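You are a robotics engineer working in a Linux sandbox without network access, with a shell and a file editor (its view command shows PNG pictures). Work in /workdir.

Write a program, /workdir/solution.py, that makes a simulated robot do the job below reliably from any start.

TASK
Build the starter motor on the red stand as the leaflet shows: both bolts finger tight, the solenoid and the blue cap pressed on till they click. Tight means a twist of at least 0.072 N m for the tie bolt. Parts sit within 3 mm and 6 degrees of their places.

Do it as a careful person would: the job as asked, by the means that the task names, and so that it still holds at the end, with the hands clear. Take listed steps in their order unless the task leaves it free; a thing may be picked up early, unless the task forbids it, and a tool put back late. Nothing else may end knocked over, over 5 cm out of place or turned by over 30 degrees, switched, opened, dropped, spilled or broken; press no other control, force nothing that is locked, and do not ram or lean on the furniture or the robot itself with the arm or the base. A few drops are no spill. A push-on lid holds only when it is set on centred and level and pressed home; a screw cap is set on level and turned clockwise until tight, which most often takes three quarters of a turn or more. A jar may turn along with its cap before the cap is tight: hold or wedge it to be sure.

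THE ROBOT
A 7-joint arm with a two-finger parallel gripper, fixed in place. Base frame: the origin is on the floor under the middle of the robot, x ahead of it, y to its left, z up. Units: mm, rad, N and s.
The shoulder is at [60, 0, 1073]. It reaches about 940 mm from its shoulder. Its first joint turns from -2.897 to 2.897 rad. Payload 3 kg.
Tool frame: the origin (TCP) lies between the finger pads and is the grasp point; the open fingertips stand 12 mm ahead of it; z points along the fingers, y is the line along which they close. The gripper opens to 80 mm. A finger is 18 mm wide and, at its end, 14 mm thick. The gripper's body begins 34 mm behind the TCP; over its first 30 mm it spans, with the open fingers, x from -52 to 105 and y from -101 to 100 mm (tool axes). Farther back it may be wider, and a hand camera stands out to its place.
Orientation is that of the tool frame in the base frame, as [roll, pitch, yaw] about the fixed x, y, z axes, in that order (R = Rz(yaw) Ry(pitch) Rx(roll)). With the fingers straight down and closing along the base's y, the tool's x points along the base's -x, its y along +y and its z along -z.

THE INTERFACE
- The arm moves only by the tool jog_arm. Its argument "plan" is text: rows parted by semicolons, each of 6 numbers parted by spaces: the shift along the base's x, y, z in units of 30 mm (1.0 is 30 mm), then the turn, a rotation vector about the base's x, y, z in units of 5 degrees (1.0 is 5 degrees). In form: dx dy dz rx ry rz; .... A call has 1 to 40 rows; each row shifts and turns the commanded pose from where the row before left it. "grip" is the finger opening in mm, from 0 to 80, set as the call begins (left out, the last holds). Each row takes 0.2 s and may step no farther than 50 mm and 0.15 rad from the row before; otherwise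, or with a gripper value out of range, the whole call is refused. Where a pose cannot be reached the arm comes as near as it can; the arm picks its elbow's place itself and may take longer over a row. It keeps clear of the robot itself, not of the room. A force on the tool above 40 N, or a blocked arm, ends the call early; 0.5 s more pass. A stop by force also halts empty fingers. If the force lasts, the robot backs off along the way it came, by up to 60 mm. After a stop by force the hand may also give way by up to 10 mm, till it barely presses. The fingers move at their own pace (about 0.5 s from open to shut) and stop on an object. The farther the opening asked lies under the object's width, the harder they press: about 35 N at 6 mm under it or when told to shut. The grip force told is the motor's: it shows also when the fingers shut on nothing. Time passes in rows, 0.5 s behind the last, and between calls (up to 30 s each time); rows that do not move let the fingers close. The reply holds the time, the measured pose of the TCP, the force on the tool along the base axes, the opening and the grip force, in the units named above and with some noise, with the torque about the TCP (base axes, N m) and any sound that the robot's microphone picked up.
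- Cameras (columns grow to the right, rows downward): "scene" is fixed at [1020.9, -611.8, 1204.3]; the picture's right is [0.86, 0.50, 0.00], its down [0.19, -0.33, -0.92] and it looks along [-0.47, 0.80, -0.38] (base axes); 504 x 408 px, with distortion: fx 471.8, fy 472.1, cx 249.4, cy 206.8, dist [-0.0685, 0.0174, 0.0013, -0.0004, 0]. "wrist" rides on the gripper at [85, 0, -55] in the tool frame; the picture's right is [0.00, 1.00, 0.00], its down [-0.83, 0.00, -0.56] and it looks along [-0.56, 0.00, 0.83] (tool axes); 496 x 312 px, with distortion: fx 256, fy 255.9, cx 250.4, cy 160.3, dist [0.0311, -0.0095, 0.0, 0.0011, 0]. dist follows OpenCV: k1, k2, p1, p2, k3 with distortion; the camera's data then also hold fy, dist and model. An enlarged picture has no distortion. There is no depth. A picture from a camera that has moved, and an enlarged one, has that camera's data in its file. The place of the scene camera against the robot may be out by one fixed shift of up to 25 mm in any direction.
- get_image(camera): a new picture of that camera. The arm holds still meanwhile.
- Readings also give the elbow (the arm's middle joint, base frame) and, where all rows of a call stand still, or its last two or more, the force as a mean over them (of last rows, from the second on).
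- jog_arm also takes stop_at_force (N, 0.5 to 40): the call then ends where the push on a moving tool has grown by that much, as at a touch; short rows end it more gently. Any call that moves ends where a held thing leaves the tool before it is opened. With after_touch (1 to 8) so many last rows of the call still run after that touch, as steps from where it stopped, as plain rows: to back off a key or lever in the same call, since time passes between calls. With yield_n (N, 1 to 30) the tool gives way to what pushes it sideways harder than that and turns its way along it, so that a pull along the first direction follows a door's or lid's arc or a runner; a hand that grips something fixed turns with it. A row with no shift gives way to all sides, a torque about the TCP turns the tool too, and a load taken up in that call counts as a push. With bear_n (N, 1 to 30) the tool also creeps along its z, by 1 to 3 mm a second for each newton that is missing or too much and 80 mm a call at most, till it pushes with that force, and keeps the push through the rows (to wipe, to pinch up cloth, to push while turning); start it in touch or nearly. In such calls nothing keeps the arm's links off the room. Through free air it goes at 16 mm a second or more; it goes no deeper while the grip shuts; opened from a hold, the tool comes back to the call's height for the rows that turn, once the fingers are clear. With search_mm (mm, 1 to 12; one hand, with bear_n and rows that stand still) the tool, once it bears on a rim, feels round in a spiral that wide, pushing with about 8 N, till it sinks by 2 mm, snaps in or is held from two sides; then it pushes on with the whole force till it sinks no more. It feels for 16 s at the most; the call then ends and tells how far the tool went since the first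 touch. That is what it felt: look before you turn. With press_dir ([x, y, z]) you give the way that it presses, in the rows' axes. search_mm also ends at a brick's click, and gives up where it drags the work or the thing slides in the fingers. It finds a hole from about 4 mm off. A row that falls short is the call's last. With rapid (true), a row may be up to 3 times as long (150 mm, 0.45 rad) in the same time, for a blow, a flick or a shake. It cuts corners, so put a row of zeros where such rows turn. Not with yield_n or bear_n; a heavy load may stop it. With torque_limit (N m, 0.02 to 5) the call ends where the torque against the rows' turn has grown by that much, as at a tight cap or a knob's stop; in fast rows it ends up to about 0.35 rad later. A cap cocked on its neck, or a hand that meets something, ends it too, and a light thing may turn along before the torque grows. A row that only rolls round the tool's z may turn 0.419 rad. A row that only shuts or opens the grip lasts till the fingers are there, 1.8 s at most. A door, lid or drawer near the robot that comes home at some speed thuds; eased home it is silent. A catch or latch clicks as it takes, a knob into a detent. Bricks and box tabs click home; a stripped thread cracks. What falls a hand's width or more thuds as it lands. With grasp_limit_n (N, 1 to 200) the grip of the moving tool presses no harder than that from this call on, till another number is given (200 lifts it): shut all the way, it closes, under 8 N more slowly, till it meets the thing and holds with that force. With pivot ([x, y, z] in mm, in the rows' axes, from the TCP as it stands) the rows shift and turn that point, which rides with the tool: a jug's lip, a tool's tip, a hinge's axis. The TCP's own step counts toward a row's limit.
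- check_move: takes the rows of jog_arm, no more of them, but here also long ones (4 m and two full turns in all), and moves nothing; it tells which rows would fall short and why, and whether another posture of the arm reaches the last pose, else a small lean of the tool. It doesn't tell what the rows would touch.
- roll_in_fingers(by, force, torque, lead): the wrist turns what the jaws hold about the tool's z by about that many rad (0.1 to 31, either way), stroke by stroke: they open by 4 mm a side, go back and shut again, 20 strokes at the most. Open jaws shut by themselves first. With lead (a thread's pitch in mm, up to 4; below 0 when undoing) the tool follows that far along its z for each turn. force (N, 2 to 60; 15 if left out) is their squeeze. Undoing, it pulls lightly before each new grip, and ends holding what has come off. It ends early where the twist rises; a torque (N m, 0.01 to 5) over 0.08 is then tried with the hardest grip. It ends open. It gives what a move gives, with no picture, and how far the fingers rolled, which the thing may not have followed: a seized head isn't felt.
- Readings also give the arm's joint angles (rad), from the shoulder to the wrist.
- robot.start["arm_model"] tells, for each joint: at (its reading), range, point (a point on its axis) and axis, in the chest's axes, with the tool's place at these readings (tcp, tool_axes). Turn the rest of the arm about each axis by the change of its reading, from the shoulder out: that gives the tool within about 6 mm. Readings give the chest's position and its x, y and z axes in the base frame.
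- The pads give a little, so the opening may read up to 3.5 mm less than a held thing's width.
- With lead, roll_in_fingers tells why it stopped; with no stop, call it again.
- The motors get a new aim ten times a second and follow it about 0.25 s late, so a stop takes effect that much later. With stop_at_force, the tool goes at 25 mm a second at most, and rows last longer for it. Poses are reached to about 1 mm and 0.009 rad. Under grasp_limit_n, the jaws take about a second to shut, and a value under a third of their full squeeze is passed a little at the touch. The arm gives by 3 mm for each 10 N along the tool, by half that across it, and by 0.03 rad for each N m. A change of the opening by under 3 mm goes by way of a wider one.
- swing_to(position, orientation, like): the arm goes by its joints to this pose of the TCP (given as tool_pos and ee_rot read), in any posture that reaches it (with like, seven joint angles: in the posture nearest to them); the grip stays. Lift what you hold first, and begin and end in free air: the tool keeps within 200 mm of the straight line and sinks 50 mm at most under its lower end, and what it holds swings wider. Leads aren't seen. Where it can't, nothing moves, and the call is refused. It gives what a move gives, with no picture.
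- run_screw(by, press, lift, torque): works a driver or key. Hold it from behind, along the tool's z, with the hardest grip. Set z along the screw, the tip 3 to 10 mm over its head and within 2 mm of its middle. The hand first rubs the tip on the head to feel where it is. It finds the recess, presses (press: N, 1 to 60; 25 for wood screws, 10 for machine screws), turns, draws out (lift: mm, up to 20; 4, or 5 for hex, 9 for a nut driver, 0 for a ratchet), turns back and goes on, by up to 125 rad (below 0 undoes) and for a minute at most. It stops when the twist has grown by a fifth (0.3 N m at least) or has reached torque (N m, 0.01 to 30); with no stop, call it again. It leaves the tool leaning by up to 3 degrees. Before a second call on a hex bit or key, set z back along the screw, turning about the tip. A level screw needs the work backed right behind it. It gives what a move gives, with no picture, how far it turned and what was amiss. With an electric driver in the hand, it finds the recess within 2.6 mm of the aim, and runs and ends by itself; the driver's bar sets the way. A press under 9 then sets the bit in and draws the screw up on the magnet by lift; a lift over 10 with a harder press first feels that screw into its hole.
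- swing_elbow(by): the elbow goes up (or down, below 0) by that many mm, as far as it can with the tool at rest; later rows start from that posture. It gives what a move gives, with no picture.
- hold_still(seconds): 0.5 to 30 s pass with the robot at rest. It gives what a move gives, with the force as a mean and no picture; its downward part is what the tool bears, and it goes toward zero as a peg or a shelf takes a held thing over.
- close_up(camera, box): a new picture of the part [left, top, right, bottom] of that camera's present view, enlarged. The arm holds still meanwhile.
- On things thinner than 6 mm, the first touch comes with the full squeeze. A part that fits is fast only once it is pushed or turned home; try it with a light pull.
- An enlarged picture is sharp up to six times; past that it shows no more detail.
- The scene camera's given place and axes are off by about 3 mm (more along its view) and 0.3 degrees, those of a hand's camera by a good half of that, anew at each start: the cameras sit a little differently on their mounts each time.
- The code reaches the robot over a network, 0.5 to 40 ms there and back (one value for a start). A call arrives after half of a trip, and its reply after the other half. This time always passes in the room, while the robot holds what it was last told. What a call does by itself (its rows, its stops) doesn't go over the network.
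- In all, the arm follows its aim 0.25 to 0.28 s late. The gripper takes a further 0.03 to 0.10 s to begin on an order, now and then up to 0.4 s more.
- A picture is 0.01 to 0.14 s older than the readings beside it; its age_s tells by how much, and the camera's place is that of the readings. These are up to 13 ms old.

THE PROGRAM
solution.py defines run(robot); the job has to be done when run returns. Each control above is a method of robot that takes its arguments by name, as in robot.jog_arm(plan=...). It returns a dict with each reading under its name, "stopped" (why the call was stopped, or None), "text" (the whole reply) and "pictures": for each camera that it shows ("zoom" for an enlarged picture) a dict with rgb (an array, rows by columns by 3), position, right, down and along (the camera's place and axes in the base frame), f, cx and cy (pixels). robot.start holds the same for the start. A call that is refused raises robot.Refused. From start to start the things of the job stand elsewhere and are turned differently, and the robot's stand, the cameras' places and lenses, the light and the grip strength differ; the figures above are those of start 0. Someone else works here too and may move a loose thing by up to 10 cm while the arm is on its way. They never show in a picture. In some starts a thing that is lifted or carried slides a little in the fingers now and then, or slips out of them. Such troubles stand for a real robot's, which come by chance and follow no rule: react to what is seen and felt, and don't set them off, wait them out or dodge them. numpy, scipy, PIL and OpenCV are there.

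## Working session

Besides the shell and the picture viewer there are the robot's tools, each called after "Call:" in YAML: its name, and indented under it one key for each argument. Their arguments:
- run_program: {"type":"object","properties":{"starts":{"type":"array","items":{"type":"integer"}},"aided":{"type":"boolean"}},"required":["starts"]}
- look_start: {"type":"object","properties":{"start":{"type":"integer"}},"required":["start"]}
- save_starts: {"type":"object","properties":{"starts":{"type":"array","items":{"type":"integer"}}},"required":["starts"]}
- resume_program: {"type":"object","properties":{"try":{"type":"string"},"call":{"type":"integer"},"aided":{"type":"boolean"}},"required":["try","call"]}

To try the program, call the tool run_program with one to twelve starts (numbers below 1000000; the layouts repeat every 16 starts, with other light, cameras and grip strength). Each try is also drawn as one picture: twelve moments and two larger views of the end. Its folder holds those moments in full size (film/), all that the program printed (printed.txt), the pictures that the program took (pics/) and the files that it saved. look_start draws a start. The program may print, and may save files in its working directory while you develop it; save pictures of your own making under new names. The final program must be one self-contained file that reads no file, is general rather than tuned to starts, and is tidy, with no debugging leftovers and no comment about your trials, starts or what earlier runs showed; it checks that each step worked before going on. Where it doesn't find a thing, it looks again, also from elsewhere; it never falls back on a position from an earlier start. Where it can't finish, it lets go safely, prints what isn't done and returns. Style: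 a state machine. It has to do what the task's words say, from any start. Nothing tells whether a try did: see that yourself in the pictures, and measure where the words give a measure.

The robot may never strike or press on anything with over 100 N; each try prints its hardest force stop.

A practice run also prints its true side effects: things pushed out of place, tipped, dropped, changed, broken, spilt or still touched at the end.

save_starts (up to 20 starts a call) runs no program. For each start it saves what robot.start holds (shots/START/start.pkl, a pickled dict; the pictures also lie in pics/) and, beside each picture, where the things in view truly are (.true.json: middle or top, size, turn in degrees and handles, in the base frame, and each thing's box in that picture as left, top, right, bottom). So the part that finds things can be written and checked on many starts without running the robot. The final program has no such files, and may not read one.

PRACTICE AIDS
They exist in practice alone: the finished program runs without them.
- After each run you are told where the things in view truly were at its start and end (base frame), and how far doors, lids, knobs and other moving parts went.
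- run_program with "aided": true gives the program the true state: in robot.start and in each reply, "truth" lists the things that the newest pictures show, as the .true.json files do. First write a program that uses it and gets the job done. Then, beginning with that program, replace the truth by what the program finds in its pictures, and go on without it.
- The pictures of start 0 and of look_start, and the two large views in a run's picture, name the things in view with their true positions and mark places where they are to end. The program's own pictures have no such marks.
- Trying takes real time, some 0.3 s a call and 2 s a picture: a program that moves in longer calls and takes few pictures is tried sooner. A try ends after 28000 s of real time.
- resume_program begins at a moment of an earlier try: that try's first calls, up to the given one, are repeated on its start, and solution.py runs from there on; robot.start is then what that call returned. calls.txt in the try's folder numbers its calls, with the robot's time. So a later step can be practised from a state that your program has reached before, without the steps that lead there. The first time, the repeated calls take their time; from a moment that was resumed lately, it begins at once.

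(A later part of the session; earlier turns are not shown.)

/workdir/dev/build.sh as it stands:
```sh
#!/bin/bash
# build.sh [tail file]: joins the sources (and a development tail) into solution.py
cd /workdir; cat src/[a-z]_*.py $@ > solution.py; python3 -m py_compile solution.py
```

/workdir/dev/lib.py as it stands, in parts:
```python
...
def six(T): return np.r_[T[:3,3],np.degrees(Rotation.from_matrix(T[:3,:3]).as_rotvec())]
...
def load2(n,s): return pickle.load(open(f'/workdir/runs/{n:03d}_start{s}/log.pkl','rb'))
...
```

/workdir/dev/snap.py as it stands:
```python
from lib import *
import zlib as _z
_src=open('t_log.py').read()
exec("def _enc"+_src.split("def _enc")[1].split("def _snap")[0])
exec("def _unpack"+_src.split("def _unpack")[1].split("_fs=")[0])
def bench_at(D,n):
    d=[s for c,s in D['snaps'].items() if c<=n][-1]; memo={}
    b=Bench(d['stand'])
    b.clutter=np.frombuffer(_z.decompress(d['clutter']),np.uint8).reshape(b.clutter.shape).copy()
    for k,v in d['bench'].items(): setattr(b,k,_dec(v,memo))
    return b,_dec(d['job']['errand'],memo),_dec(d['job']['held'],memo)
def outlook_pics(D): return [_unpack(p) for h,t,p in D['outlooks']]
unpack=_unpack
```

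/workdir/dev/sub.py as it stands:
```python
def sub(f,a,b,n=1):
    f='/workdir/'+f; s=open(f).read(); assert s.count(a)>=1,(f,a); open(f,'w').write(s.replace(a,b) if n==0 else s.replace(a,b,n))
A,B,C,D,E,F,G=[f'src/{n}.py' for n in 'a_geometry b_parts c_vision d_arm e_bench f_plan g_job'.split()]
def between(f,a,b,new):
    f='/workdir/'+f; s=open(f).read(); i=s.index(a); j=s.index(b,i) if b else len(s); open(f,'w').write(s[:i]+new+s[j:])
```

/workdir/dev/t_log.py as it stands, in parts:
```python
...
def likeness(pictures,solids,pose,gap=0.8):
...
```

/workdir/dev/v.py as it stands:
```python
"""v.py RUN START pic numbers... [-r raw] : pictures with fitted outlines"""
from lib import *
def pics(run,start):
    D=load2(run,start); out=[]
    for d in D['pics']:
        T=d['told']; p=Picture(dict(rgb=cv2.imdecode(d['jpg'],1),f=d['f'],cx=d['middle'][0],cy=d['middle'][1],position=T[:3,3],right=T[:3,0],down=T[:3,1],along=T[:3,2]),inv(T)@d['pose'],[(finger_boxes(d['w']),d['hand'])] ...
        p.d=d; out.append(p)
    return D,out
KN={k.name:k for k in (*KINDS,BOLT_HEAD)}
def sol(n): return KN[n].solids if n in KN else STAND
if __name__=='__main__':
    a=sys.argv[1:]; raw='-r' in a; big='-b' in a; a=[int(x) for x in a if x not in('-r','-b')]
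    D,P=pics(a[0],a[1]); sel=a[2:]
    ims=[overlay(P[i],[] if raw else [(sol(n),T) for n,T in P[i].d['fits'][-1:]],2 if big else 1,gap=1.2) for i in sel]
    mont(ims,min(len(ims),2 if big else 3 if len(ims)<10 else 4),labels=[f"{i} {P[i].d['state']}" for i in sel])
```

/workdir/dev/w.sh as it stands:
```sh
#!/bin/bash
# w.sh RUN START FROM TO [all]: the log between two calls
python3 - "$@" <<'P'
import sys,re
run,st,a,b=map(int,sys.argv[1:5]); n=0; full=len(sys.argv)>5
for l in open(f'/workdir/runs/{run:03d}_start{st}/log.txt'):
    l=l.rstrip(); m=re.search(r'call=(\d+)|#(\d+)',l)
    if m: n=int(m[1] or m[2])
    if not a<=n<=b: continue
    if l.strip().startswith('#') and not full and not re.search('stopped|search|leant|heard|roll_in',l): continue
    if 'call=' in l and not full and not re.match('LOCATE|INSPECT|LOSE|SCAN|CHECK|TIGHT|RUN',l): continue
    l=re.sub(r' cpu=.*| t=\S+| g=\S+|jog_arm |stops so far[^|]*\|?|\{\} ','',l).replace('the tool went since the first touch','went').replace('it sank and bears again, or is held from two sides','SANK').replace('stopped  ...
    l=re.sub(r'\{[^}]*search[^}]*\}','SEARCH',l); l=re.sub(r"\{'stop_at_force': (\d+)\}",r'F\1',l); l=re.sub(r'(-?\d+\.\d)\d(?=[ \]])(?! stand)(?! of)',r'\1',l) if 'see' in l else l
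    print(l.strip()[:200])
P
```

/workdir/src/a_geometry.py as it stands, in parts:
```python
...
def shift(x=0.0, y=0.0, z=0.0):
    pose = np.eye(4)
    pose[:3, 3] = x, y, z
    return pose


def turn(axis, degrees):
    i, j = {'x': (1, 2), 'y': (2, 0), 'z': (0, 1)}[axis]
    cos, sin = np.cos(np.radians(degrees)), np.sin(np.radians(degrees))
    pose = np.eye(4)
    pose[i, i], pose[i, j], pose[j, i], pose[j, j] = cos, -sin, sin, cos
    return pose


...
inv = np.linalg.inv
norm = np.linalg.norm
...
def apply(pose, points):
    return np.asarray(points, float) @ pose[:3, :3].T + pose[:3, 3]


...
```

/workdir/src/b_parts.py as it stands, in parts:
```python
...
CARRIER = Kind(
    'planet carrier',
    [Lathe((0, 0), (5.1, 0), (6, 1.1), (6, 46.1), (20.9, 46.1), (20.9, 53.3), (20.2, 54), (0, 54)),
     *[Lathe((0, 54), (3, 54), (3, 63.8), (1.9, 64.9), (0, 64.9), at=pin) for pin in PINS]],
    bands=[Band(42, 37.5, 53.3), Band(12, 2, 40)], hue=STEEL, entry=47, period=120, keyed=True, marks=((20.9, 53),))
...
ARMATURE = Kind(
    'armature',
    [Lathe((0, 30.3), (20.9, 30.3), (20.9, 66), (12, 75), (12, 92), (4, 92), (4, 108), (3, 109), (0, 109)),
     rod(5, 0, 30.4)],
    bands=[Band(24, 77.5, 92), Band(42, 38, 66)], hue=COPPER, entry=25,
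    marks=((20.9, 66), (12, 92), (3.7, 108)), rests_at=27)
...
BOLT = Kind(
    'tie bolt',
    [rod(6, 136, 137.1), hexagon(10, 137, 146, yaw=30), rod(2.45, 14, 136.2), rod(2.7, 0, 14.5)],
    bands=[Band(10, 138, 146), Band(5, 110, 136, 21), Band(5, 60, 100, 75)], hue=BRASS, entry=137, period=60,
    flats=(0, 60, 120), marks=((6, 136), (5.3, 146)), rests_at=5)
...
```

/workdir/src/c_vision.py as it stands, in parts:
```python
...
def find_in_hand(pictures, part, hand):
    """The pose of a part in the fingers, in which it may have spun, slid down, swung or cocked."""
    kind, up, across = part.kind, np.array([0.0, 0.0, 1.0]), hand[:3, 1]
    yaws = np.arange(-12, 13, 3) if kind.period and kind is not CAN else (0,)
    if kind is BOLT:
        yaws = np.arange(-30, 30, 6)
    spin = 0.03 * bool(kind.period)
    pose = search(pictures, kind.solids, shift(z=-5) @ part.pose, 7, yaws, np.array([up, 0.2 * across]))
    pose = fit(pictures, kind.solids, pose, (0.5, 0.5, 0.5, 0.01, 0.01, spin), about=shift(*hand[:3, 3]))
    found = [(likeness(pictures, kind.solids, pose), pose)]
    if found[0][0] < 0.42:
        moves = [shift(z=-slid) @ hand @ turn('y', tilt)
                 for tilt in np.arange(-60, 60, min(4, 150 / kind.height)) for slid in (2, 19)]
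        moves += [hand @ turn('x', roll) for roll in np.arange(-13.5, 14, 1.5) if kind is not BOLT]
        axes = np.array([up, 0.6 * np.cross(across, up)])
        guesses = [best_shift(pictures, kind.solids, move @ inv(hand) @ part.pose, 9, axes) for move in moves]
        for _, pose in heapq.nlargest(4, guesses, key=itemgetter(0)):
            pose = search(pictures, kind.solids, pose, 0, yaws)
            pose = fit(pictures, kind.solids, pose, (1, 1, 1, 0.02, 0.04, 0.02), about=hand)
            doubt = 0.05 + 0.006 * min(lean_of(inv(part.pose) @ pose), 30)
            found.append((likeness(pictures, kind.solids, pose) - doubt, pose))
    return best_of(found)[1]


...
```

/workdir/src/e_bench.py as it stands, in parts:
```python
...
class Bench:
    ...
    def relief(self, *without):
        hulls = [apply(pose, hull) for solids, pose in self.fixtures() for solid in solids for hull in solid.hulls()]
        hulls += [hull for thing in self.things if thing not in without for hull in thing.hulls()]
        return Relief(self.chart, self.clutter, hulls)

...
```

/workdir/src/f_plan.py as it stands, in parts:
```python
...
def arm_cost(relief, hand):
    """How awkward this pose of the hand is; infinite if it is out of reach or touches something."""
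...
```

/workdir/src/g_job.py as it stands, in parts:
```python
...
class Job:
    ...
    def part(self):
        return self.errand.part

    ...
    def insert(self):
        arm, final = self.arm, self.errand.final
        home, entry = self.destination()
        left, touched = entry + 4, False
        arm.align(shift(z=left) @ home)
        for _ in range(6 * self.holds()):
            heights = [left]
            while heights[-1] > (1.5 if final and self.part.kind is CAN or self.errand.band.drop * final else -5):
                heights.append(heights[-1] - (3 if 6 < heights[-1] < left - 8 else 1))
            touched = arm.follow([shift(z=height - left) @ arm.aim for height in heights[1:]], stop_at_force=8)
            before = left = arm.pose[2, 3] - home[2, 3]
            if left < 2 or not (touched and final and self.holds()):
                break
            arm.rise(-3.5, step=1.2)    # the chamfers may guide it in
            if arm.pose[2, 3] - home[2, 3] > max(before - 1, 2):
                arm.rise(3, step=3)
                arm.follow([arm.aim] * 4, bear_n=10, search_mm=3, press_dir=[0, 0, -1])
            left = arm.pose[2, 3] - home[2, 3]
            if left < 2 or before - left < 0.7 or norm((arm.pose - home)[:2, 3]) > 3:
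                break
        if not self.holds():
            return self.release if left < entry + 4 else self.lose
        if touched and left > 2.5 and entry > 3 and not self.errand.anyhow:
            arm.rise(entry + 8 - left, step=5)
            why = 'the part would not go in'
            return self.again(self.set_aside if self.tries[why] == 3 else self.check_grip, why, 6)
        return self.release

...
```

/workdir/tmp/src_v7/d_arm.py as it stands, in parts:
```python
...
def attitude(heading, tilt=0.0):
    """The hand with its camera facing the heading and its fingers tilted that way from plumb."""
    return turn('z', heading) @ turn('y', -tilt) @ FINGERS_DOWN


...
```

View /workdir/tmp/m.png

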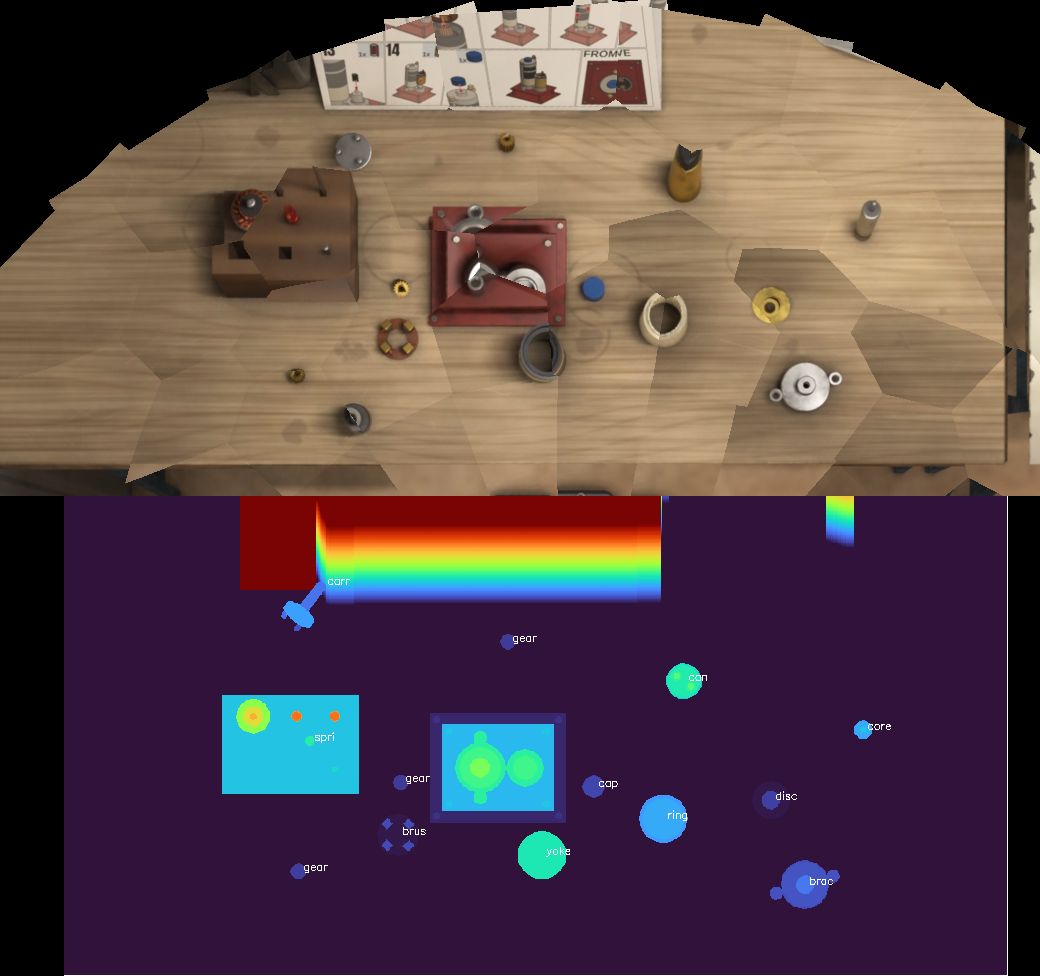

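```bash
cd /workdir/dev; ./w.sh 36 110 272 300 a | cut -c1-150 | head -44; echo; ./w.sh 36 117 583 612 a | cut -c1-150 | head -44
```

```text
#272 38 t=569.4 p=[631.1, 84.2, 958.6] F=[0.3, -0.6, -4.8] w=23.3
#273 4 t=570.7 p=[630.4, 84.9, 959.1] F=[0.0, 0.1, -4.6] w=23.3
CHECK_GRIP armature call=273
see [47] 0.49 stand[0.0 0.0 129.1 0.2 0.1 60.0] grip[0.0 0.3 0.4 0.0 -0.0 -0.0]
see [47] 0.49 stand[0.0 0.0 129.1 0.2 0.1 60.0] grip[0.0 0.3 0.4 0.0 -0.0 -0.0]
INSERT armature call=274
#275 4 t=572.2 p=[629.9, 84.3, 956.2] F=[0.0, -0.8, -5.1] w=23.3
#276 4 t=573.6 p=[630.6, 85.1, 956.0] F=[0.4, 0.0, -4.8] w=23.3
#277 24 F8 p=[630.4, 85.4, 930.6] F=[-0.8, -0.4, -2.1] w=23.3 row 21: TOUCH
#278 6 t=580.0 p=[630.1, 85.1, 930.5] F=[-0.2, 1.2, 3.2] w=23.3
#279 5 t=581.6 p=[628.9, 85.5, 930.5] F=[0.7, -0.6, -2.3] w=23.3
#280 4 SEARCH p=[630.8, 86.9, 930.5] F=[-2.8, -0.2, 2.8] w=23.3 went: [1.7, 1.4, 0.1]
#281 10 t=601.0 p=[633.1, 87.9, 957.3] F=[0.0, 0.6, -4.7] w=23.3
AGAIN the part would not go in
CHECK_GRIP armature call=281
see [48] 0.44 stand[-2.6 3.0 127.1 0.2 -0.1 59.9] grip[0.0 0.3 0.6 0.1 -0.1 -0.0]
see [48] 0.44 stand[-2.6 3.0 127.1 0.2 -0.1 59.9] grip[0.0 0.3 0.6 0.1 -0.1 -0.0]
INSERT armature call=282
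#283 4 t=602.6 p=[632.6, 87.0, 954.7] F=[0.0, -0.1, -4.3] w=23.3
#284 4 t=603.9 p=[631.7, 85.0, 955.0] F=[0.7, 0.7, -4.7] w=23.3
#285 4 t=605.2 p=[631.2, 85.9, 954.3] F=[-0.8, -0.1, -4.5] w=23.3
#286 4 t=606.5 p=[630.3, 85.3, 954.9] F=[-0.3, -0.1, -4.6] w=23.3
#287 24 F8 p=[629.3, 84.8, 930.5] F=[1.1, 0.1, -2.4] w=23.3 row 19: TOUCH
#288 6 t=612.7 p=[629.3, 85.0, 930.4] F=[0.2, -0.7, 3.2] w=23.3
#289 5 t=614.3 p=[629.2, 85.1, 930.5] F=[0.4, -1.0, -2.6] w=23.3
#290 4 SEARCH p=[632.1, 85.9, 930.3] F=[-0.4, 1.9, 1.2] w=23.3 went: [2.5, 0.9, 0.1]
RELEASE armature call=290
#291 2 {'grip': 30.0} p=[632.1, 85.8, 930.4] F=[0.2, -1.2, -1.1] w=29.9
#292 12 t=635.9 p=[632.0, 85.4, 973.4] F=[0.3, -0.4, 0.1] w=29.9
INSPECT armature call=292
#294 4 t=637.4 p=[632.8, 85.9, 977.9] F=[-0.3, -0.5, 0.3] w=29.9
#295 15 {'grip': 80.0} p=[636.7, 104.4, 1007.2] F=[0.4, -0.2, 0.5] w=80.0
see [49, 50] 0.60 stand[-1.1 1.5 97.8 0.2 -0.0 59.9]
TICK_OFF armature call=296
CHOOSE field yoke call=296
LOCATE field yoke call=296
#297 26 {'grip': 80.0} p=[699.5, -172.2, 896.0] F=[-0.2, -0.3, 0.1] w=80.0
see [51] 0.84 stand[260.1 51.2 0.0 -0.0 -0.0 0.0]
APPROACH field yoke call=298
field yoke cost 10.5 tilt 0 lean 0>0 partlean 0>0 w60 z71 open 74.0 skew 0,0
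#299 9 {'grip': 74.0} p=[684.5, -173.0, 832.8] F=[0.6, 0.8, 0.2] w=74.1
see [52] 0.74 stand[260.1 51.2 -0.2 -0.0 -0.0 0.0]
TAKE field yoke call=300

#583 2 {'grip': 0.0} p=[655.7, 40.2, 790.7] F=[0.1, 0.0, -0.8] w=43.6
CARRY solenoid can call=583
#584 27 t=1572.3 p=[459.6, 358.5, 921.3] F=[0.7, -0.3, -4.3] w=43.0
#585 swing_elbow 1 {'by': 200} p=[459.8, 357.8, 921.4] F=[0.3, -0.9, -4.7] w=43.0 out of reach, approached as far as the arm can: row 1
#586 4 t=1574.4 p=[460.9, 357.9, 918.6] F=[0.2, -0.4, -4.1] w=43.0
CHECK_GRIP solenoid can call=586
see [103] 0.46 stand[57.0 2.3 120.0 -0.3 -0.0 179.7] grip[4.4 -1.5 5.2 0.1 -0.0 -0.0]
see [103] 0.46 stand[57.0 2.3 120.0 -0.3 -0.0 179.7] grip[4.4 -1.5 5.2 0.1 -0.0 -0.0]
INSERT solenoid can call=587
#588 4 t=1576.1 p=[458.3, 357.1, 921.9] F=[0.3, 0.1, -4.4] w=43.0
#589 25 F8 p=[459.4, 356.5, 883.5] F=[0.6, 0.3, -3.3] w=43.0 row 22: TOUCH
#590 6 t=1582.7 p=[458.9, 356.2, 882.9] F=[3.9, 2.2, 3.8] w=43.0
#591 5 t=1584.2 p=[459.2, 356.2, 882.9] F=[3.0, 0.9, -1.3] w=43.0
#592 4 SEARCH p=[457.3, 364.5, 871.6] F=[-0.9, 0.4, -1.9] w=43.0 went: [-1.8, 8.2, -11.2] | row 4: SANK; RESET
RELEASE solenoid can call=592
#593 2 {'grip': 50.0} p=[457.3, 364.5, 871.7] F=[0.0, 0.0, -0.2] w=50.5
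#594 14 t=1603.8 p=[457.3, 364.6, 925.6] F=[0.2, -0.6, 0.3] w=50.5
INSPECT solenoid can call=594
#596 8 t=1606.0 p=[457.1, 365.1, 969.6] F=[0.2, 0.6, -0.2] w=50.5
#597 16 {'grip': 80.0} p=[448.8, 371.4, 953.9] F=[-0.2, 0.1, 0.9] w=80.0
see [104, 105] 0.58 stand[55.6 -0.0 72.0 -0.0 -0.0 -166.5]
AGAIN the part does not sit right
LOCATE solenoid can call=598
#599 5 {'grip': 80.0} p=[454.7, 362.2, 979.7] F=[-0.2, 0.2, 0.2] w=80.0
see [106] 0.70 stand[55.7 -0.1 72.0 -0.0 -0.0 -159.9]
see [106] 0.71 stand[55.3 -0.1 72.0 -0.1 -0.3 -159.5]
APPROACH solenoid can call=600
solenoid can cost 11.0 tilt 40 lean 40>40 partlean 0>0 w44 z52 open 58.0 skew 0,0
#601 15 {'grip': 58.0} p=[460.9, 358.2, 925.1] F=[-0.1, 0.7, -0.5] w=58.2
see [107] 0.59 stand[55.3 -0.0 71.9 -0.1 -0.4 -159.5]
TAKE solenoid can call=602
#603 4 t=1621.0 p=[460.3, 358.2, 914.1] F=[-0.4, 0.2, 0.1] w=58.2
#604 20 F5 p=[461.5, 356.4, 863.8] F=[0.1, -0.6, -0.1] w=58.2
#605 2 {'grip': 0.0} p=[461.8, 356.4, 864.3] F=[0.6, 0.4, 0.0] w=43.9
#606 12 t=1629.6 p=[460.7, 358.2, 912.2] F=[-0.3, -0.1, -4.2] w=43.9
CARRY solenoid can call=606
#607 17 t=1633.8 p=[461.4, 355.1, 1001.5] F=[0.3, -0.2, -4.4] w=43.9
#608 12 t=1636.7 p=[461.6, 355.2, 918.2] F=[-0.1, 0.4, -4.2] w=43.9
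CHECK_GRIP solenoid can call=608
see [108] 0.80 stand[56.3 0.1 126.6 -0.4 -0.2 179.8] grip[-1.9 0.2 1.6 0.1 -0.2 -0.1]
see [108] 0.80 stand[56.3 0.1 126.6 -0.4 -0.2 179.8] grip[-1.9 0.2 1.6 0.1 -0.2 -0.1]
INSERT solenoid can call=609
#610 4 t=1638.4 p=[463.1, 355.6, 914.1] F=[0.4, -0.3, -3.8] w=43.9
#611 4 t=1639.7 p=[461.6, 355.3, 913.8] F=[0.4, 0.4, -3.8] w=43.9
```

```bash
cd /workdir/dev; ./w.sh 36 112 515 612 | cut -c1-150 | head -64; echo; ./w.sh 36 118 183 215 | cut -c1-150 | head -30; echo;  ./w.sh 36 111 160 182 | cut -c1-150 | head -30
```

```text
#517 13 t=1345.4 p=[639.9, 255.1, 915.8] F=[0.2, 0.7, 0.7] w=0.0 heard: thud | row 13: the held thing left the tool; RESET
LOSE return spring call=517
best 94 99.00 stand[56.00 -0.00 104.40 0.00 0.00 -90.00] lean 0 of 1.50/0
AGAIN the part was lost
best 94 99.00 stand[56.00 -0.00 104.40 0.00 0.00 -90.00] lean 0 of 1.50/0
best 96 0.05 stand[34.21 -31.38 78.41 -72.67 9.39 0.57] lean 73 of 0.03/105 0.01/75 0.00/12 0.00/0
best 96 1.50 stand[-220.04 9.32 52.01 -0.00 -0.00 19.77] lean 0 of
best 98 0.08 stand[-185.54 -3.88 70.28 29.47 -13.26 -42.03] lean 32 of 0.01/80 0.00/102 0.00/0 -0.01/80
SCAN return spring call=528
leads [(99.0, [56, 0, 114], 0), (1.99, [60, -70, 15], 0), (1.5, [-220, 9, 62], 0), (0.94, [-180, 65, 65], 0), (0.63, [-30, 5, 135], 0)]
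best 98 1.99 stand[60.00 -70.00 5.00 -0.00 -0.00 45.10] lean 0 of
best 100 0.44 stand[62.84 -65.64 8.23 -0.86 0.37 -157.46] lean 1 of 0.43/1 0.42/0 0.27/36 0.00/0
best 102 0.49 stand[63.03 -66.10 8.02 -0.46 -0.72 64.99] lean 1 of 0.32/24 0.31/22 0.27/22 0.00/0
INSPECT solenoid core call=549
see [103, 104] 0.67 stand[55.4 0.1 54.0 -0.0 -0.0 30.2]
LOCATE return spring call=552
see [105] 0.66 stand[63.4 -66.6 8.0 -0.1 0.8 -154.6]
see [105] 0.66 stand[63.4 -66.7 8.0 0.4 0.4 -154.6]
return spring cost 46.1 tilt 30 lean 30>30 partlean 1>0 w12 z24 open 26.0 skew 0,0
see [106] 0.43 stand[63.4 -66.8 7.9 0.6 0.3 -154.5]
#561 9 F5 p=[592.0, 197.6, 795.0] F=[-1.6, -0.6, 5.9] w=25.2 row 3: TOUCH
AGAIN the part could not be gripped
LOCATE return spring call=563
see [107] 0.65 stand[63.3 -66.8 7.9 0.6 0.0 -133.5]
see [107] 0.66 stand[63.2 -66.9 7.9 0.6 -0.6 -133.5]
return spring cost 50.7 tilt 30 lean 29>30 partlean 1>0 w12 z24 open 26.0 skew 0,0
see [108] 0.49 stand[63.1 -67.0 8.0 0.4 -0.6 -133.7]
#573 9 F5 p=[591.7, 199.9, 794.9] F=[0.3, -0.4, 1.6] w=26.5 row 2: TOUCH
AGAIN the part could not be gripped
LOCATE return spring call=575
see [109] 0.64 stand[63.2 -67.2 8.0 0.8 -0.2 -172.5]
see [109] 0.64 stand[63.2 -67.2 8.0 0.6 0.1 -172.4]
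return spring cost 60.0 tilt 30 lean 29>30 partlean 1>0 w12 z24 open 26.0 skew 0,0
see [110] 0.39 stand[63.3 -67.4 8.2 0.8 0.0 -172.6]
#587 9 F5 p=[592.0, 198.9, 794.2] F=[0.6, 1.1, 0.3] w=26.4 row 2: TOUCH
AGAIN the part could not be gripped
LOCATE return spring call=589
see [111] 0.58 stand[63.3 -67.4 8.2 0.1 0.8 107.2]
see [111] 0.60 stand[63.4 -67.9 8.2 0.0 2.9 107.2]
return spring cost 66.1 tilt 30 lean 27>30 partlean 3>0 w12 z24 open 18.0 skew 0,0
see [112] 0.31 stand[63.4 -68.2 8.0 -0.2 3.9 107.6]
CHECK_GRIP return spring call=603
see [113] 0.60 stand[56.2 0.8 115.6 0.1 -0.1 -165.1] grip[1.2 -0.4 2.4 0.0 -0.0 -0.0]
see [113] 0.60 stand[56.2 0.8 115.6 0.1 -0.1 -165.1] grip[1.2 -0.4 2.4 0.0 -0.0 -0.0]
#606 19 F8 p=[641.3, 250.8, 864.3] F=[-0.1, -1.0, 1.2] w=10.8 row 19: TOUCH
INSPECT return spring call=608
see [114, 115] 0.65 stand[56.0 0.1 98.5 0.0 -0.0 -25.5]
LOCATE solenoid can call=612

#186 20 F8 p=[673.2, -77.5, 854.7] F=[-0.4, 0.0, 0.5] w=16.4 row 20: TOUCH
INSPECT planet gear call=192
see [30, 31] 0.56 stand[12.5 -7.9 98.0 0.0 0.0 61.1]
see [30, 31] 0.64 stand[-0.0 -0.0 43.8 -0.1 -0.1 -3.4]
see [30, 31] 0.52 stand[1.1 14.4 97.8 0.0 -0.0 49.3]
see [30, 31] 0.45 stand[-12.6 -6.2 97.8 -0.0 0.0 -71.2]
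AGAIN the part does not sit right
LOCATE planet gear call=196
see [32] 0.71 stand[12.5 -8.0 98.0 0.0 0.0 61.1]
see [32] 0.71 stand[12.4 -7.9 98.0 0.2 0.0 61.1]
planet gear cost 11.2 tilt 0 lean 0>0 partlean 0>0 w18.5 z14 open 32.5 skew 0,0
see [33] 0.63 stand[12.4 -7.9 97.8 0.3 -0.0 61.1]
CHECK_GRIP planet gear call=206
see [34] 0.65 stand[11.3 -8.2 116.0 -0.1 0.1 61.1] grip[-0.6 0.0 0.0 0.0 -0.0 -1.0]
see [34] 0.65 stand[11.3 -8.2 116.0 -0.1 0.1 61.1] grip[-0.6 0.0 0.0 0.0 -0.0 -1.0]
#209 20 F8 p=[671.9, -78.0, 851.4] F=[0.3, -0.4, 0.4] w=16.2 row 20: TOUCH
INSPECT planet gear call=214

LOCATE planet carrier call=160
see [27] 0.61 stand[-193.2 -126.7 5.5 44.4 -64.2 -68.7]
planet carrier cost 20.4 tilt 50 lean 24>50 partlean 72>0 w42 z52 open 56.0 skew 0,0
see [28] 0.62 stand[-193.0 -126.8 5.7 44.6 -64.5 -68.9]
CHECK_GRIP planet carrier call=170
see [29] 0.66 stand[-0.4 1.4 98.4 0.0 -0.0 -2.6] grip[0.6 -0.7 -0.2 1.8 -0.1 1.6]
see [29] 0.66 stand[-0.4 1.4 98.4 0.0 -0.0 -2.6] grip[0.6 -0.7 -0.2 1.8 -0.1 1.6]
#173 32 F8 p=[681.7, 26.1, 836.0] F=[-1.2, 1.1, 0.5] w=41.6 row 32: TOUCH
INSPECT planet carrier call=175
see [30, 31] 0.65 stand[1.0 0.0 44.2 -0.0 -0.1 3.6]
AGAIN the part does not sit right
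LOCATE planet carrier call=179
see [32] 0.71 stand[0.7 0.2 44.2 -0.0 -0.1 3.2]
see [32] 0.71 stand[1.4 0.1 44.2 -0.2 -0.7 3.1]
planet carrier cost 5.1 tilt 0 lean 1>0 partlean 1>0 w42 z50 open 56.0 skew 0,0
see [33] 0.75 stand[1.2 -0.0 44.1 -0.2 -0.3 2.9]
```

```bash
cd /workdir/dev; python3 - <<'E'
from sub import *
sub(C,"    if found[0][0] < 0.42:\n","    if found[0][0] < 0.42 or norm((pose - part.pose)[:3, 3]) > 3:\n")
E
./build.sh dev/t_log.py; cat > /tmp/q.py <<'E'
from v import *
from snap import *
import time
D,P=pics(36,117)
for i in (103,):
    p=P[i]; c=[c for c in D['snaps'] if c<p.d['n']][-1]; b,e,h=bench_at(D,c); hand=p.d['hand']
    e.part.pose=hand@h; t0=time.time()
    q=find_in_hand([p],e.part,hand); print(i,round(likeness([p],e.part.kind.solids,q),2),six(inv(hand)@q@e.grip),round(time.time()-t0))
D=load2(36,119); b,e,h=bench_at(D,136); part=next(t for t in b.loose if t.kind is CARRIER); rel=b.relief(part)
c=apply(part.pose,(0,0,50)); print(apply(inv(b.stand),c))
for nm,r in (('all',rel),('nobolts',b.relief(part,*[t for t in b.loose if t.kind in (BOLT,ARMATURE)]))):
  ok=[]
  for hd,tilt,roll in itertools.product(range(0,360,15),range(-70,71,10),range(-30,31,10)):
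    hand=shift(*c+(0,0,18))@attitude(hd,tilt)@turn('x',roll)
    a=arm_cost(r,hand)
    if a<np.inf: ok.append((round(a),hd,tilt,roll))
  print(nm,len(ok),sorted(ok)[:12])
E
python3 - </tmp/q.py
```

```text
103 0.63 [10.61 -0.09  3.59 -0.02  5.86  0.01] 2
[-226.73  191.43   21.03]
all 0 []
nobolts 0 []
```

```bash
cd /workdir/dev; cat > l1.py <<'E'
from v import *
from snap import *
import collections
R=collections.defaultdict(list)
for run in map(int,sys.argv[1:]):
  for d in sorted(glob.glob(f'/workdir/runs/{run:03d}_start*')):
    s=int(d.split('start')[1]); D=load2(run,s); P={e[0]:e[4] for e in D['errs']}
    for c,sn in D['snaps'].items():
        if sn['state']=='release' and c in P:
            j=sn['job']; e=j['errand'][1]
            if e['final']: R[e['part'][2]['kind'][1]].append(round(float((P[c]@j['held']-e['place'])[2,3]),1))
for k,v in R.items(): print(k,sorted(v))
E
python3 l1.py 36
```

```text
pinion drive [-0.6, -0.6, -0.5, -0.4, -0.3, -0.0, 0.1, 0.1, 0.1, 0.6]
planet carrier [-0.4, -0.4, -0.3, -0.2, -0.1, -0.0, 0.1, 0.2, 0.2, 0.3]
planet gear [-1.6, -1.5, -1.3, -1.0, -0.8, -0.7, -0.6, -0.5, -0.5, -0.5, -0.4, -0.4, -0.4, -0.3, -0.2, -0.2, -0.2, 0.0, 0.0, 0.0, 0.1, 0.1, 0.4, 0.4, 0.4, 0.5, 0.7, 1.1]
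ring gear [-0.4, -0.2, -0.2, -0.2, -0.1, 0.1, 0.2, 0.5, 1.0]
bearing disc [-0.5, -0.4, -0.2, -0.2, 0.0, 0.0, 0.4, 0.4, 0.5]
armature [-0.3, -0.2, 0.0, 0.2, 0.5, 0.7, 1.7, 1.7, 2.2]
field yoke [-0.3, -0.3, -0.3, 0.0, 0.0, 0.0, 0.1, 0.4, 0.6]
brush ring [-1.0, -0.6, -0.4, -0.3, -0.3, 0.1, 0.3, 0.3, 0.6]
rear bracket [-0.4, -0.3, -0.3, -0.3, -0.2, 0.0, 0.1, 0.1, 0.7]
tie bolt [-0.6, -0.5, -0.4, -0.4, -0.4, -0.3, -0.2, -0.2, 0.1, 0.1, 0.2, 0.2, 0.2, 0.3, 0.4, 0.4, 0.4, 0.5]
solenoid core [-0.7, -0.2, -0.2, -0.2, -0.1, 0.1, 0.2, 0.2, 0.6]
return spring [-7.6, -5.2, -5.1, -2.5, -0.6, -0.1, 0.2, 1.3, 1.5]
solenoid can [0.2, 0.3, 0.5, 0.7, 0.7, 0.9, 1.0, 1.1, 1.1, 2.5]
blue cap [-0.5, -0.4, -0.2, -0.1, -0.1, 0.0, 0.1, 0.2, 0.2]
```

```bash
cd /workdir/dev; python3 - <<'E'
from sub import *
sub(G,"        left, touched = entry + 4, False\n","        left, enough, touched = entry + 4, 3 if entry > 20 else 2, False\n")
sub(G,"            if left < 2 or not (touched","            if left < enough or not (touched")
sub(G,"max(before - 1, 2):","max(before - 1, enough):")
sub(G,"            if left < 2 or before - left","            if left < enough or before - left")
sub(G,"if touched and left > 2.5 and entry","if touched and left > enough + 0.5 and entry")
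E
./build.sh dev/t_log.py
```

```text
(no output)
```

Call:
run_program:
  starts: [120,121,122,123,124,125,126,127,128,129]

```text
start 120: the program ran to its end; ended at 1788 s after 679 calls; force stops 0; side effects: none; picture: runs/037_start120/film.png
truly, at the start (base frame, mm): pinion drive middle [142.0, 587.0, 770.0], turned -55.0 degrees; planet carrier middle [191.0, 519.0, 772.0], turned -180.0 degrees; planet gear middle [27.0, 607.0, 746.0], turned 88.0 degrees; planet gear middle [80.0, 610.0, 746.0], turned 119.0 degrees; ring gear middle [264.0, 429.0, 762.0], turned -102.0 degrees; bearing disc middle [532.0, 404.0, 746.0], turned 50.0 degrees; rewound armature middle [229.0, 752.0, 822.0], turned -45.0 degrees; field yoke middle [640.0, 422.0, 774.0], turned 35.0 degrees; brush ring middle [612.0, 192.0, 748.0], turned -175.0 degrees; rear bracket middle [480.0, 593.0, 754.0], turned -179.0 degrees; solenoid core middle [534.0, 225.0, 768.0], turned 92.0 degrees; return spring middle [255.0, 681.0, 802.0], turned -53.0 degrees; tie bolt middle [270.0, 714.0, 818.0], turned -45.0 degrees; tie bolt middle [303.0, 680.0, 818.0], turned -45.0 degrees; solenoid can middle [697.0, 319.0, 781.0], turned 108.0 degrees; dust cap middle [578.0, 325.0, 747.0], turned -167.0 degrees
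truly, at the end (base frame, mm): ring gear middle [385.0, 506.0, 834.0], turned -72.0 degrees; field yoke middle [385.0, 505.0, 886.0], turned 46.0 degrees; rear bracket middle [386.0, 505.0, 934.0], turned -45.0 degrees; tie bolt middle [359.0, 479.0, 875.0], turned -29.0 degrees; tie bolt middle [412.0, 532.0, 875.0], turned -24.0 degrees; solenoid can middle [425.0, 466.0, 853.0], turned 135.0 degrees; dust cap middle [386.0, 505.0, 946.0], turned -167.0 degrees; leaflet middle [625.0, 716.0, 873.0], turned -48.0 degrees
The starter motor is built.

start 121: the program ran to its end; ended at 1873 s after 686 calls; force stops 0; side effects: none; picture: runs/037_start121/film.png
truly, at the start (base frame, mm): pinion drive middle [334.0, 663.0, 770.0], turned 30.0 degrees; planet carrier middle [150.0, 523.0, 772.0], turned 136.0 degrees; planet gear middle [332.0, 440.0, 746.0], turned 142.0 degrees; planet gear middle [68.0, 709.0, 746.0], turned -57.0 degrees; planet gear middle [475.0, 657.0, 746.0], turned 54.0 degrees; ring gear middle [578.0, 362.0, 762.0], turned 66.0 degrees; bearing disc middle [325.0, 269.0, 746.0], turned 6.0 degrees; rewound armature middle [194.0, 788.0, 822.0], turned -45.0 degrees; field yoke middle [699.0, 147.0, 774.0], turned -178.0 degrees; brush ring middle [576.0, 507.0, 748.0], turned -156.0 degrees; rear bracket middle [216.0, 454.0, 754.0], turned 97.0 degrees; solenoid core middle [496.0, 151.0, 768.0], turned 29.0 degrees; return spring middle [222.0, 676.0, 802.0], turned -70.0 degrees; tie bolt middle [234.0, 750.0, 818.0], turned -45.0 degrees; tie bolt middle [268.0, 716.0, 818.0], turned -45.0 degrees; solenoid can middle [419.0, 395.0, 781.0], turned 49.0 degrees
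truly, at the end (base frame, mm): ring gear middle [350.0, 541.0, 834.0], turned 126.0 degrees; field yoke middle [350.0, 540.0, 886.0], turned -133.0 degrees; rear bracket middle [350.0, 540.0, 934.0], turned -46.0 degrees; tie bolt middle [324.0, 515.0, 875.0], turned -101.0 degrees; tie bolt middle [376.0, 567.0, 875.0], turned -95.0 degrees; solenoid can middle [390.0, 501.0, 853.0], turned 134.0 degrees; dust cap middle [350.0, 540.0, 945.0], turned 15.0 degrees; leaflet middle [602.0, 736.0, 873.0], turned -47.0 degrees
The starter motor is built.

start 122: the program ran to its end; ended at 1937 s after 715 calls; force stops 0; side effects: none; picture: runs/037_start122/film.png
truly, at the start (base frame, mm): pinion drive middle [348.0, 301.0, 770.0], turned -41.0 degrees; planet carrier middle [502.0, 611.0, 772.0], turned -169.0 degrees; planet gear middle [252.0, 460.0, 746.0], turned 68.0 degrees; planet gear middle [406.0, 682.0, 746.0], turned 161.0 degrees; planet gear middle [255.0, 539.0, 746.0], turned 22.0 degrees; ring gear middle [702.0, 55.0, 762.0], turned -136.0 degrees; bearing disc middle [481.0, 219.0, 746.0], turned 175.0 degrees; rewound armature middle [300.0, 682.0, 822.0], turned -45.0 degrees; field yoke middle [645.0, 336.0, 774.0], turned 138.0 degrees; brush ring middle [638.0, 191.0, 748.0], turned -103.0 degrees; rear bracket middle [586.0, 481.0, 754.0], turned -6.0 degrees; solenoid core middle [599.0, 96.0, 768.0], turned 12.0 degrees; return spring middle [345.0, 594.0, 802.0], turned -39.0 degrees; tie bolt middle [340.0, 643.0, 818.0], turned -45.0 degrees; tie bolt middle [374.0, 610.0, 818.0], turned -45.0 degrees; solenoid can middle [797.0, 312.0, 781.0], turned -91.0 degrees
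truly, at the end (base frame, mm): ring gear middle [456.0, 434.0, 834.0], turned -45.0 degrees; field yoke middle [456.0, 435.0, 886.0], turned 172.0 degrees; rear bracket middle [455.0, 435.0, 934.0], turned 135.0 degrees; tie bolt middle [430.0, 409.0, 875.0], turned -29.0 degrees; tie bolt middle [482.0, 461.0, 875.0], turned -66.0 degrees; solenoid can middle [496.0, 395.0, 853.0], turned -45.0 degrees; dust cap middle [455.0, 435.0, 945.0], turned -32.0 degrees; leaflet middle [701.0, 628.0, 873.0], turned -48.0 degrees
The starter motor is built.

start 123: the program ran to its end; ended at 1489 s after 571 calls; force stops 0; side effects: none; picture: runs/037_start123/film.png
truly, at the start (base frame, mm): pinion drive middle [56.0, 635.0, 770.0], turned 44.0 degrees; planet carrier middle [422.0, 609.0, 772.0], turned 130.0 degrees; planet gear middle [396.0, 547.0, 746.0], turned 138.0 degrees; planet gear middle [287.0, 292.0, 746.0], turned -179.0 degrees; ring gear middle [388.0, 176.0, 762.0], turned -83.0 degrees; bearing disc middle [184.0, 415.0, 746.0], turned 96.0 degrees; rewound armature middle [158.0, 752.0, 822.0], turned -45.0 degrees; field yoke middle [249.0, 581.0, 774.0], turned 91.0 degrees; brush ring middle [572.0, 161.0, 748.0], turned 169.0 degrees; rear bracket middle [418.0, 340.0, 754.0], turned -119.0 degrees; solenoid core middle [652.0, 297.0, 768.0], turned -6.0 degrees; return spring middle [188.0, 650.0, 802.0], turned -33.0 degrees; tie bolt middle [199.0, 714.0, 818.0], turned -45.0 degrees; tie bolt middle [233.0, 680.0, 818.0], turned -45.0 degrees; solenoid can middle [475.0, 514.0, 781.0], turned 104.0 degrees; dust cap middle [462.0, 251.0, 747.0], turned -66.0 degrees
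truly, at the end (base frame, mm): ring gear middle [315.0, 505.0, 834.0], turned -9.0 degrees; field yoke middle [315.0, 505.0, 886.0], turned 107.0 degrees; rear bracket middle [315.0, 506.0, 934.0], turned 135.0 degrees; tie bolt middle [288.0, 479.0, 875.0], turned -75.0 degrees; tie bolt middle [341.0, 532.0, 875.0], turned -111.0 degrees; solenoid can middle [354.0, 466.0, 853.0], turned 135.0 degrees; dust cap middle [315.0, 505.0, 946.0], turned -21.0 degrees; leaflet middle [566.0, 684.0, 873.0], turned -47.0 degrees
The starter motor is built.

start 124: the program ran to its end; ended at 432 s after 207 calls; force stops 4, the hardest at 49 N; side effects: none; picture: runs/037_start124/film.png
truly, at the start (base frame, mm): pinion drive middle [482.0, 272.0, 770.0], turned 5.0 degrees; planet carrier middle [486.0, 76.0, 772.0], turned -154.0 degrees; planet gear middle [772.0, 150.0, 746.0], turned 122.0 degrees; planet gear middle [570.0, 64.0, 746.0], turned 105.0 degrees; ring gear middle [458.0, -107.0, 762.0], turned -117.0 degrees; bearing disc middle [685.0, -266.0, 746.0], turned 154.0 degrees; rewound armature middle [694.0, 220.0, 822.0], turned -90.0 degrees; field yoke middle [687.0, -361.0, 774.0], turned -171.0 degrees; brush ring middle [717.0, -450.0, 748.0], turned 152.0 degrees; rear bracket middle [530.0, -244.0, 754.0], turned -168.0 degrees; solenoid core middle [526.0, -370.0, 768.0], turned -138.0 degrees; return spring middle [658.0, 156.0, 802.0], turned -83.0 degrees; tie bolt middle [696.0, 164.0, 818.0], turned -90.0 degrees; tie bolt middle [696.0, 116.0, 818.0], turned -90.0 degrees; solenoid can middle [759.0, -82.0, 781.0], turned 84.0 degrees; dust cap middle [714.0, -160.0, 747.0], turned -21.0 degrees
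truly, at the end (base frame, mm): pinion drive middle [630.0, -65.0, 800.0], turned 64.0 degrees; planet carrier middle [630.0, -65.0, 816.0], turned 152.0 degrees; planet gear middle [623.0, -77.0, 844.0], turned 25.0 degrees; planet gear middle [644.0, -64.0, 844.0], turned 49.0 degrees; planet gear middle [622.0, -53.0, 844.0], turned -21.0 degrees; ring gear middle [458.0, -107.0, 762.0], turned -117.0 degrees; bearing disc middle [685.0, -266.0, 746.0], turned 154.0 degrees; rewound armature middle [694.0, 220.0, 822.0], turned -90.0 degrees; field yoke middle [687.0, -361.0, 774.0], turned -171.0 degrees; brush ring middle [717.0, -450.0, 748.0], turned 152.0 degrees; rear bracket middle [530.0, -244.0, 754.0], turned -168.0 degrees; solenoid core middle [526.0, -370.0, 768.0], turned -138.0 degrees; return spring middle [658.0, 156.0, 802.0], turned -83.0 degrees; tie bolt middle [696.0, 164.0, 818.0], turned -90.0 degrees; tie bolt middle [696.0, 116.0, 818.0], turned -90.0 degrees; solenoid can middle [686.0, 35.0, 781.0], turned 104.0 degrees
Stopped at the ring gear: the arm met something on its way.
Not done: ring gear, bearing disc, armature, field yoke, brush ring, rear bracket, tie bolt, tie bolt, solenoid core, return spring, solenoid can, blue cap

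start 125: the program ran to its end; ended at 1805 s after 839 calls; force stops 0; side effects: sm bolt0 on the floor; picture: runs/037_start125/film.png
truly, at the start (base frame, mm): pinion drive middle [541.0, 453.0, 770.0], turned -157.0 degrees; planet carrier middle [488.0, 325.0, 778.0], turned 92.0 degrees; planet gear middle [311.0, 755.0, 746.0], turned 70.0 degrees; planet gear middle [171.0, 437.0, 746.0], turned -108.0 degrees; planet gear middle [420.0, 245.0, 746.0], turned -174.0 degrees; ring gear middle [239.0, 378.0, 762.0], turned 77.0 degrees; bearing disc middle [542.0, 118.0, 746.0], turned 57.0 degrees; rewound armature middle [264.0, 646.0, 822.0], turned -45.0 degrees; field yoke middle [389.0, 525.0, 774.0], turned -65.0 degrees; brush ring middle [782.0, 135.0, 748.0], turned 149.0 degrees; rear bracket middle [637.0, 233.0, 754.0], turned -116.0 degrees; solenoid core middle [497.0, 231.0, 768.0], turned 156.0 degrees; return spring middle [297.0, 532.0, 802.0], turned -61.0 degrees; tie bolt middle [305.0, 608.0, 818.0], turned -45.0 degrees; tie bolt middle [339.0, 574.0, 818.0], turned -45.0 degrees; solenoid can middle [766.0, 254.0, 781.0], turned 64.0 degrees
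truly, at the end (base frame, mm): ring gear middle [421.0, 399.0, 835.0], turned 31.0 degrees; field yoke middle [421.0, 400.0, 886.0], turned -36.0 degrees; rear bracket middle [421.0, 399.0, 935.0], turned -44.0 degrees; solenoid core middle [497.0, 231.0, 768.0], turned 156.0 degrees; return spring middle [297.0, 532.0, 802.0], turned -61.0 degrees; tie bolt middle [447.0, 426.0, 876.0], turned -60.0 degrees; solenoid can middle [766.0, 254.0, 781.0], turned 64.0 degrees; dust cap middle [668.0, 336.0, 747.0], turned -123.0 degrees; tool box lid middle [358.0, 916.0, 907.0], turned to -0.0 degrees (shut 0.0, open 105.0)
truly, parts that move: tool box lid turns from 0 (shut) to 105 (open) degrees: -0 at the start, -0 to -0 on the way, -0 at the end
Stopped at the tie bolt: parts are missing.
Not done: tie bolt, solenoid core, return spring, solenoid can, blue cap

start 126: the program ran to its end; ended at 1636 s after 626 calls; force stops 0; side effects: none; picture: runs/037_start126/film.png
truly, at the start (base frame, mm): pinion drive middle [503.0, 213.0, 770.0], turned -41.0 degrees; planet carrier middle [514.0, 117.0, 772.0], turned -121.0 degrees; planet gear middle [564.0, 207.0, 746.0], turned 60.0 degrees; planet gear middle [536.0, 278.0, 746.0], turned 28.0 degrees; ring gear middle [467.0, -317.0, 762.0], turned 143.0 degrees; bearing disc middle [427.0, -223.0, 746.0], turned -119.0 degrees; rewound armature middle [694.0, 370.0, 822.0], turned -90.0 degrees; field yoke middle [681.0, -175.0, 774.0], turned 47.0 degrees; brush ring middle [769.0, 53.0, 748.0], turned -48.0 degrees; rear bracket middle [525.0, -158.0, 754.0], turned -165.0 degrees; solenoid core middle [468.0, -10.0, 768.0], turned 11.0 degrees; return spring middle [647.0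, 290.0, 802.0], turned -111.0 degrees; tie bolt middle [695.0, 315.0, 818.0], turned -90.0 degrees; tie bolt middle [695.0, 267.0, 818.0], turned -90.0 degrees; solenoid can middle [775.0, -145.0, 781.0], turned 10.0 degrees; dust cap middle [710.0, -344.0, 747.0], turned 59.0 degrees
truly, at the end (base frame, mm): ring gear middle [630.0, 85.0, 834.0], turned -127.0 degrees; field yoke middle [630.0, 86.0, 886.0], turned 77.0 degrees; rear bracket middle [630.0, 85.0, 934.0], turned -90.0 degrees; tie bolt middle [593.0, 85.0, 875.0], turned -137.0 degrees; tie bolt middle [667.0, 85.0, 875.0], turned -96.0 degrees; solenoid can middle [630.0, 29.0, 853.0], turned 89.0 degrees; dust cap middle [630.0, 85.0, 945.0], turned 105.0 degrees; leaflet middle [953.0, 17.0, 873.0], turned -96.0 degrees
The starter motor is built.

start 127: the program ran to its end; ended at 1858 s after 677 calls; force stops 0; side effects: none; picture: runs/037_start127/film.png
truly, at the start (base frame, mm): pinion drive middle [825.0, 156.0, 770.0], turned -158.0 degrees; planet carrier middle [558.0, 32.0, 772.0], turned -12.0 degrees; planet gear middle [568.0, 165.0, 746.0], turned -144.0 degrees; planet gear middle [790.0, 56.0, 746.0], turned -83.0 degrees; planet gear middle [797.0, 96.0, 746.0], turned 174.0 degrees; ring gear middle [523.0, -158.0, 762.0], turned 119.0 degrees; bearing disc middle [766.0, -188.0, 746.0], turned 168.0 degrees; rewound armature middle [744.0, 320.0, 822.0], turned -90.0 degrees; field yoke middle [663.0, 131.0, 774.0], turned -152.0 degrees; brush ring middle [801.0, -15.0, 748.0], turned -169.0 degrees; rear bracket middle [674.0, -204.0, 754.0], turned 166.0 degrees; solenoid core middle [798.0, -328.0, 768.0], turned 89.0 degrees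; return spring middle [715.0, 252.0, 802.0], turned -76.0 degrees; tie bolt middle [746.0, 264.0, 818.0], turned -90.0 degrees; tie bolt middle [746.0, 216.0, 818.0], turned -90.0 degrees; solenoid can middle [638.0, -393.0, 781.0], turned 98.0 degrees
truly, at the end (base frame, mm): ring gear middle [680.0, 34.0, 834.0], turned 180.0 degrees; field yoke middle [680.0, 34.0, 886.0], turned 179.0 degrees; rear bracket middle [680.0, 35.0, 934.0], turned 89.0 degrees; tie bolt middle [643.0, 35.0, 875.0], turned -141.0 degrees; tie bolt middle [717.0, 35.0, 875.0], turned -148.0 degrees; solenoid can middle [680.0, -21.0, 853.0], turned 91.0 degrees; dust cap middle [680.0, 35.0, 945.0], turned 89.0 degrees; leaflet middle [979.0, 20.0, 873.0], turned -90.0 degrees
The starter motor is built.

start 128: the program ran to its end; ended at 1614 s after 613 calls; force stops 0; side effects: none; picture: runs/037_start128/film.png
truly, at the start (base frame, mm): pinion drive middle [521.0, 564.0, 770.0], turned 33.0 degrees; planet carrier middle [702.0, 354.0, 772.0], turned 89.0 degrees; planet gear middle [311.0, 397.0, 746.0], turned -3.0 degrees; planet gear middle [369.0, 411.0, 746.0], turned -31.0 degrees; planet gear middle [597.0, 437.0, 746.0], turned 140.0 degrees; ring gear middle [549.0, 135.0, 762.0], turned -98.0 degrees; bearing disc middle [843.0, 70.0, 746.0], turned 44.0 degrees; rewound armature middle [441.0, 540.0, 822.0], turned -45.0 degrees; field yoke middle [927.0, -75.0, 774.0], turned -42.0 degrees; brush ring middle [774.0, -116.0, 748.0], turned -85.0 degrees; rear bracket middle [660.0, -25.0, 754.0], turned 113.0 degrees; solenoid core middle [571.0, -1.0, 768.0], turned 48.0 degrees; return spring middle [449.0, 456.0, 802.0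], turned -57.0 degrees; tie bolt middle [482.0, 502.0, 818.0], turned -45.0 degrees; tie bolt middle [516.0, 468.0, 818.0], turned -45.0 degrees; solenoid can middle [709.0, 171.0, 781.0], turned -82.0 degrees
truly, at the end (base frame, mm): ring gear middle [597.0, 293.0, 834.0], turned -69.0 degrees; field yoke middle [597.0, 294.0, 886.0], turned 92.0 degrees; rear bracket middle [597.0, 294.0, 934.0], turned 135.0 degrees; tie bolt middle [571.0, 267.0, 875.0], turned -60.0 degrees; tie bolt middle [624.0, 320.0, 875.0], turned -83.0 degrees; solenoid can middle [637.0, 254.0, 853.0], turned -45.0 degrees; dust cap middle [597.0, 294.0, 945.0], turned 89.0 degrees; leaflet middle [868.0, 400.0, 873.0], turned -44.0 degrees
The starter motor is built.

start 129: the program ran to its end; ended at 1527 s after 641 calls; force stops 1, the hardest at 40 N; side effects: none; picture: runs/037_start129/film.png
truly, at the start (base frame, mm): pinion drive middle [506.0, 253.0, 770.0], turned 87.0 degrees; planet carrier middle [625.0, 257.0, 772.0], turned 18.0 degrees; planet gear middle [589.0, 323.0, 746.0], turned -98.0 degrees; planet gear middle [521.0, 71.0, 746.0], turned 21.0 degrees; planet gear middle [508.0, 187.0, 746.0], turned -126.0 degrees; ring gear middle [815.0, -188.0, 762.0], turned -11.0 degrees; bearing disc middle [777.0, -49.0, 746.0], turned 155.0 degrees; rewound armature middle [744.0, 370.0, 822.0], turned -90.0 degrees; field yoke middle [674.0, -83.0, 774.0], turned -163.0 degrees; brush ring middle [502.0, -115.0, 748.0], turned 74.0 degrees; rear bracket middle [794.0, 160.0, 754.0], turned -131.0 degrees; solenoid core middle [581.0, -34.0, 768.0], turned -176.0 degrees; return spring middle [679.0, 278.0, 802.0], turned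 -103.0 degrees; tie bolt middle [745.0, 315.0, 818.0], turned -90.0 degrees; tie bolt middle [745.0, 267.0, 818.0], turned -90.0 degrees; solenoid can middle [543.0, -314.0, 781.0], turned 89.0 degrees
truly, at the end (base frame, mm): ring gear middle [679.0, 85.0, 834.0], turned 34.0 degrees; field yoke middle [680.0, 85.0, 886.0], turned -133.0 degrees; rear bracket middle [679.0, 85.0, 934.0], turned -90.0 degrees; tie bolt middle [643.0, 85.0, 875.0], turned -91.0 degrees; tie bolt middle [717.0, 85.0, 875.0], turned -59.0 degrees; solenoid can middle [680.0, 29.0, 853.0], turned 89.0 degrees; dust cap middle [679.0, 85.0, 945.0], turned -113.0 degrees; leaflet middle [968.0, 62.0, 873.0], turned -90.0 degrees
The starter motor is built.
```

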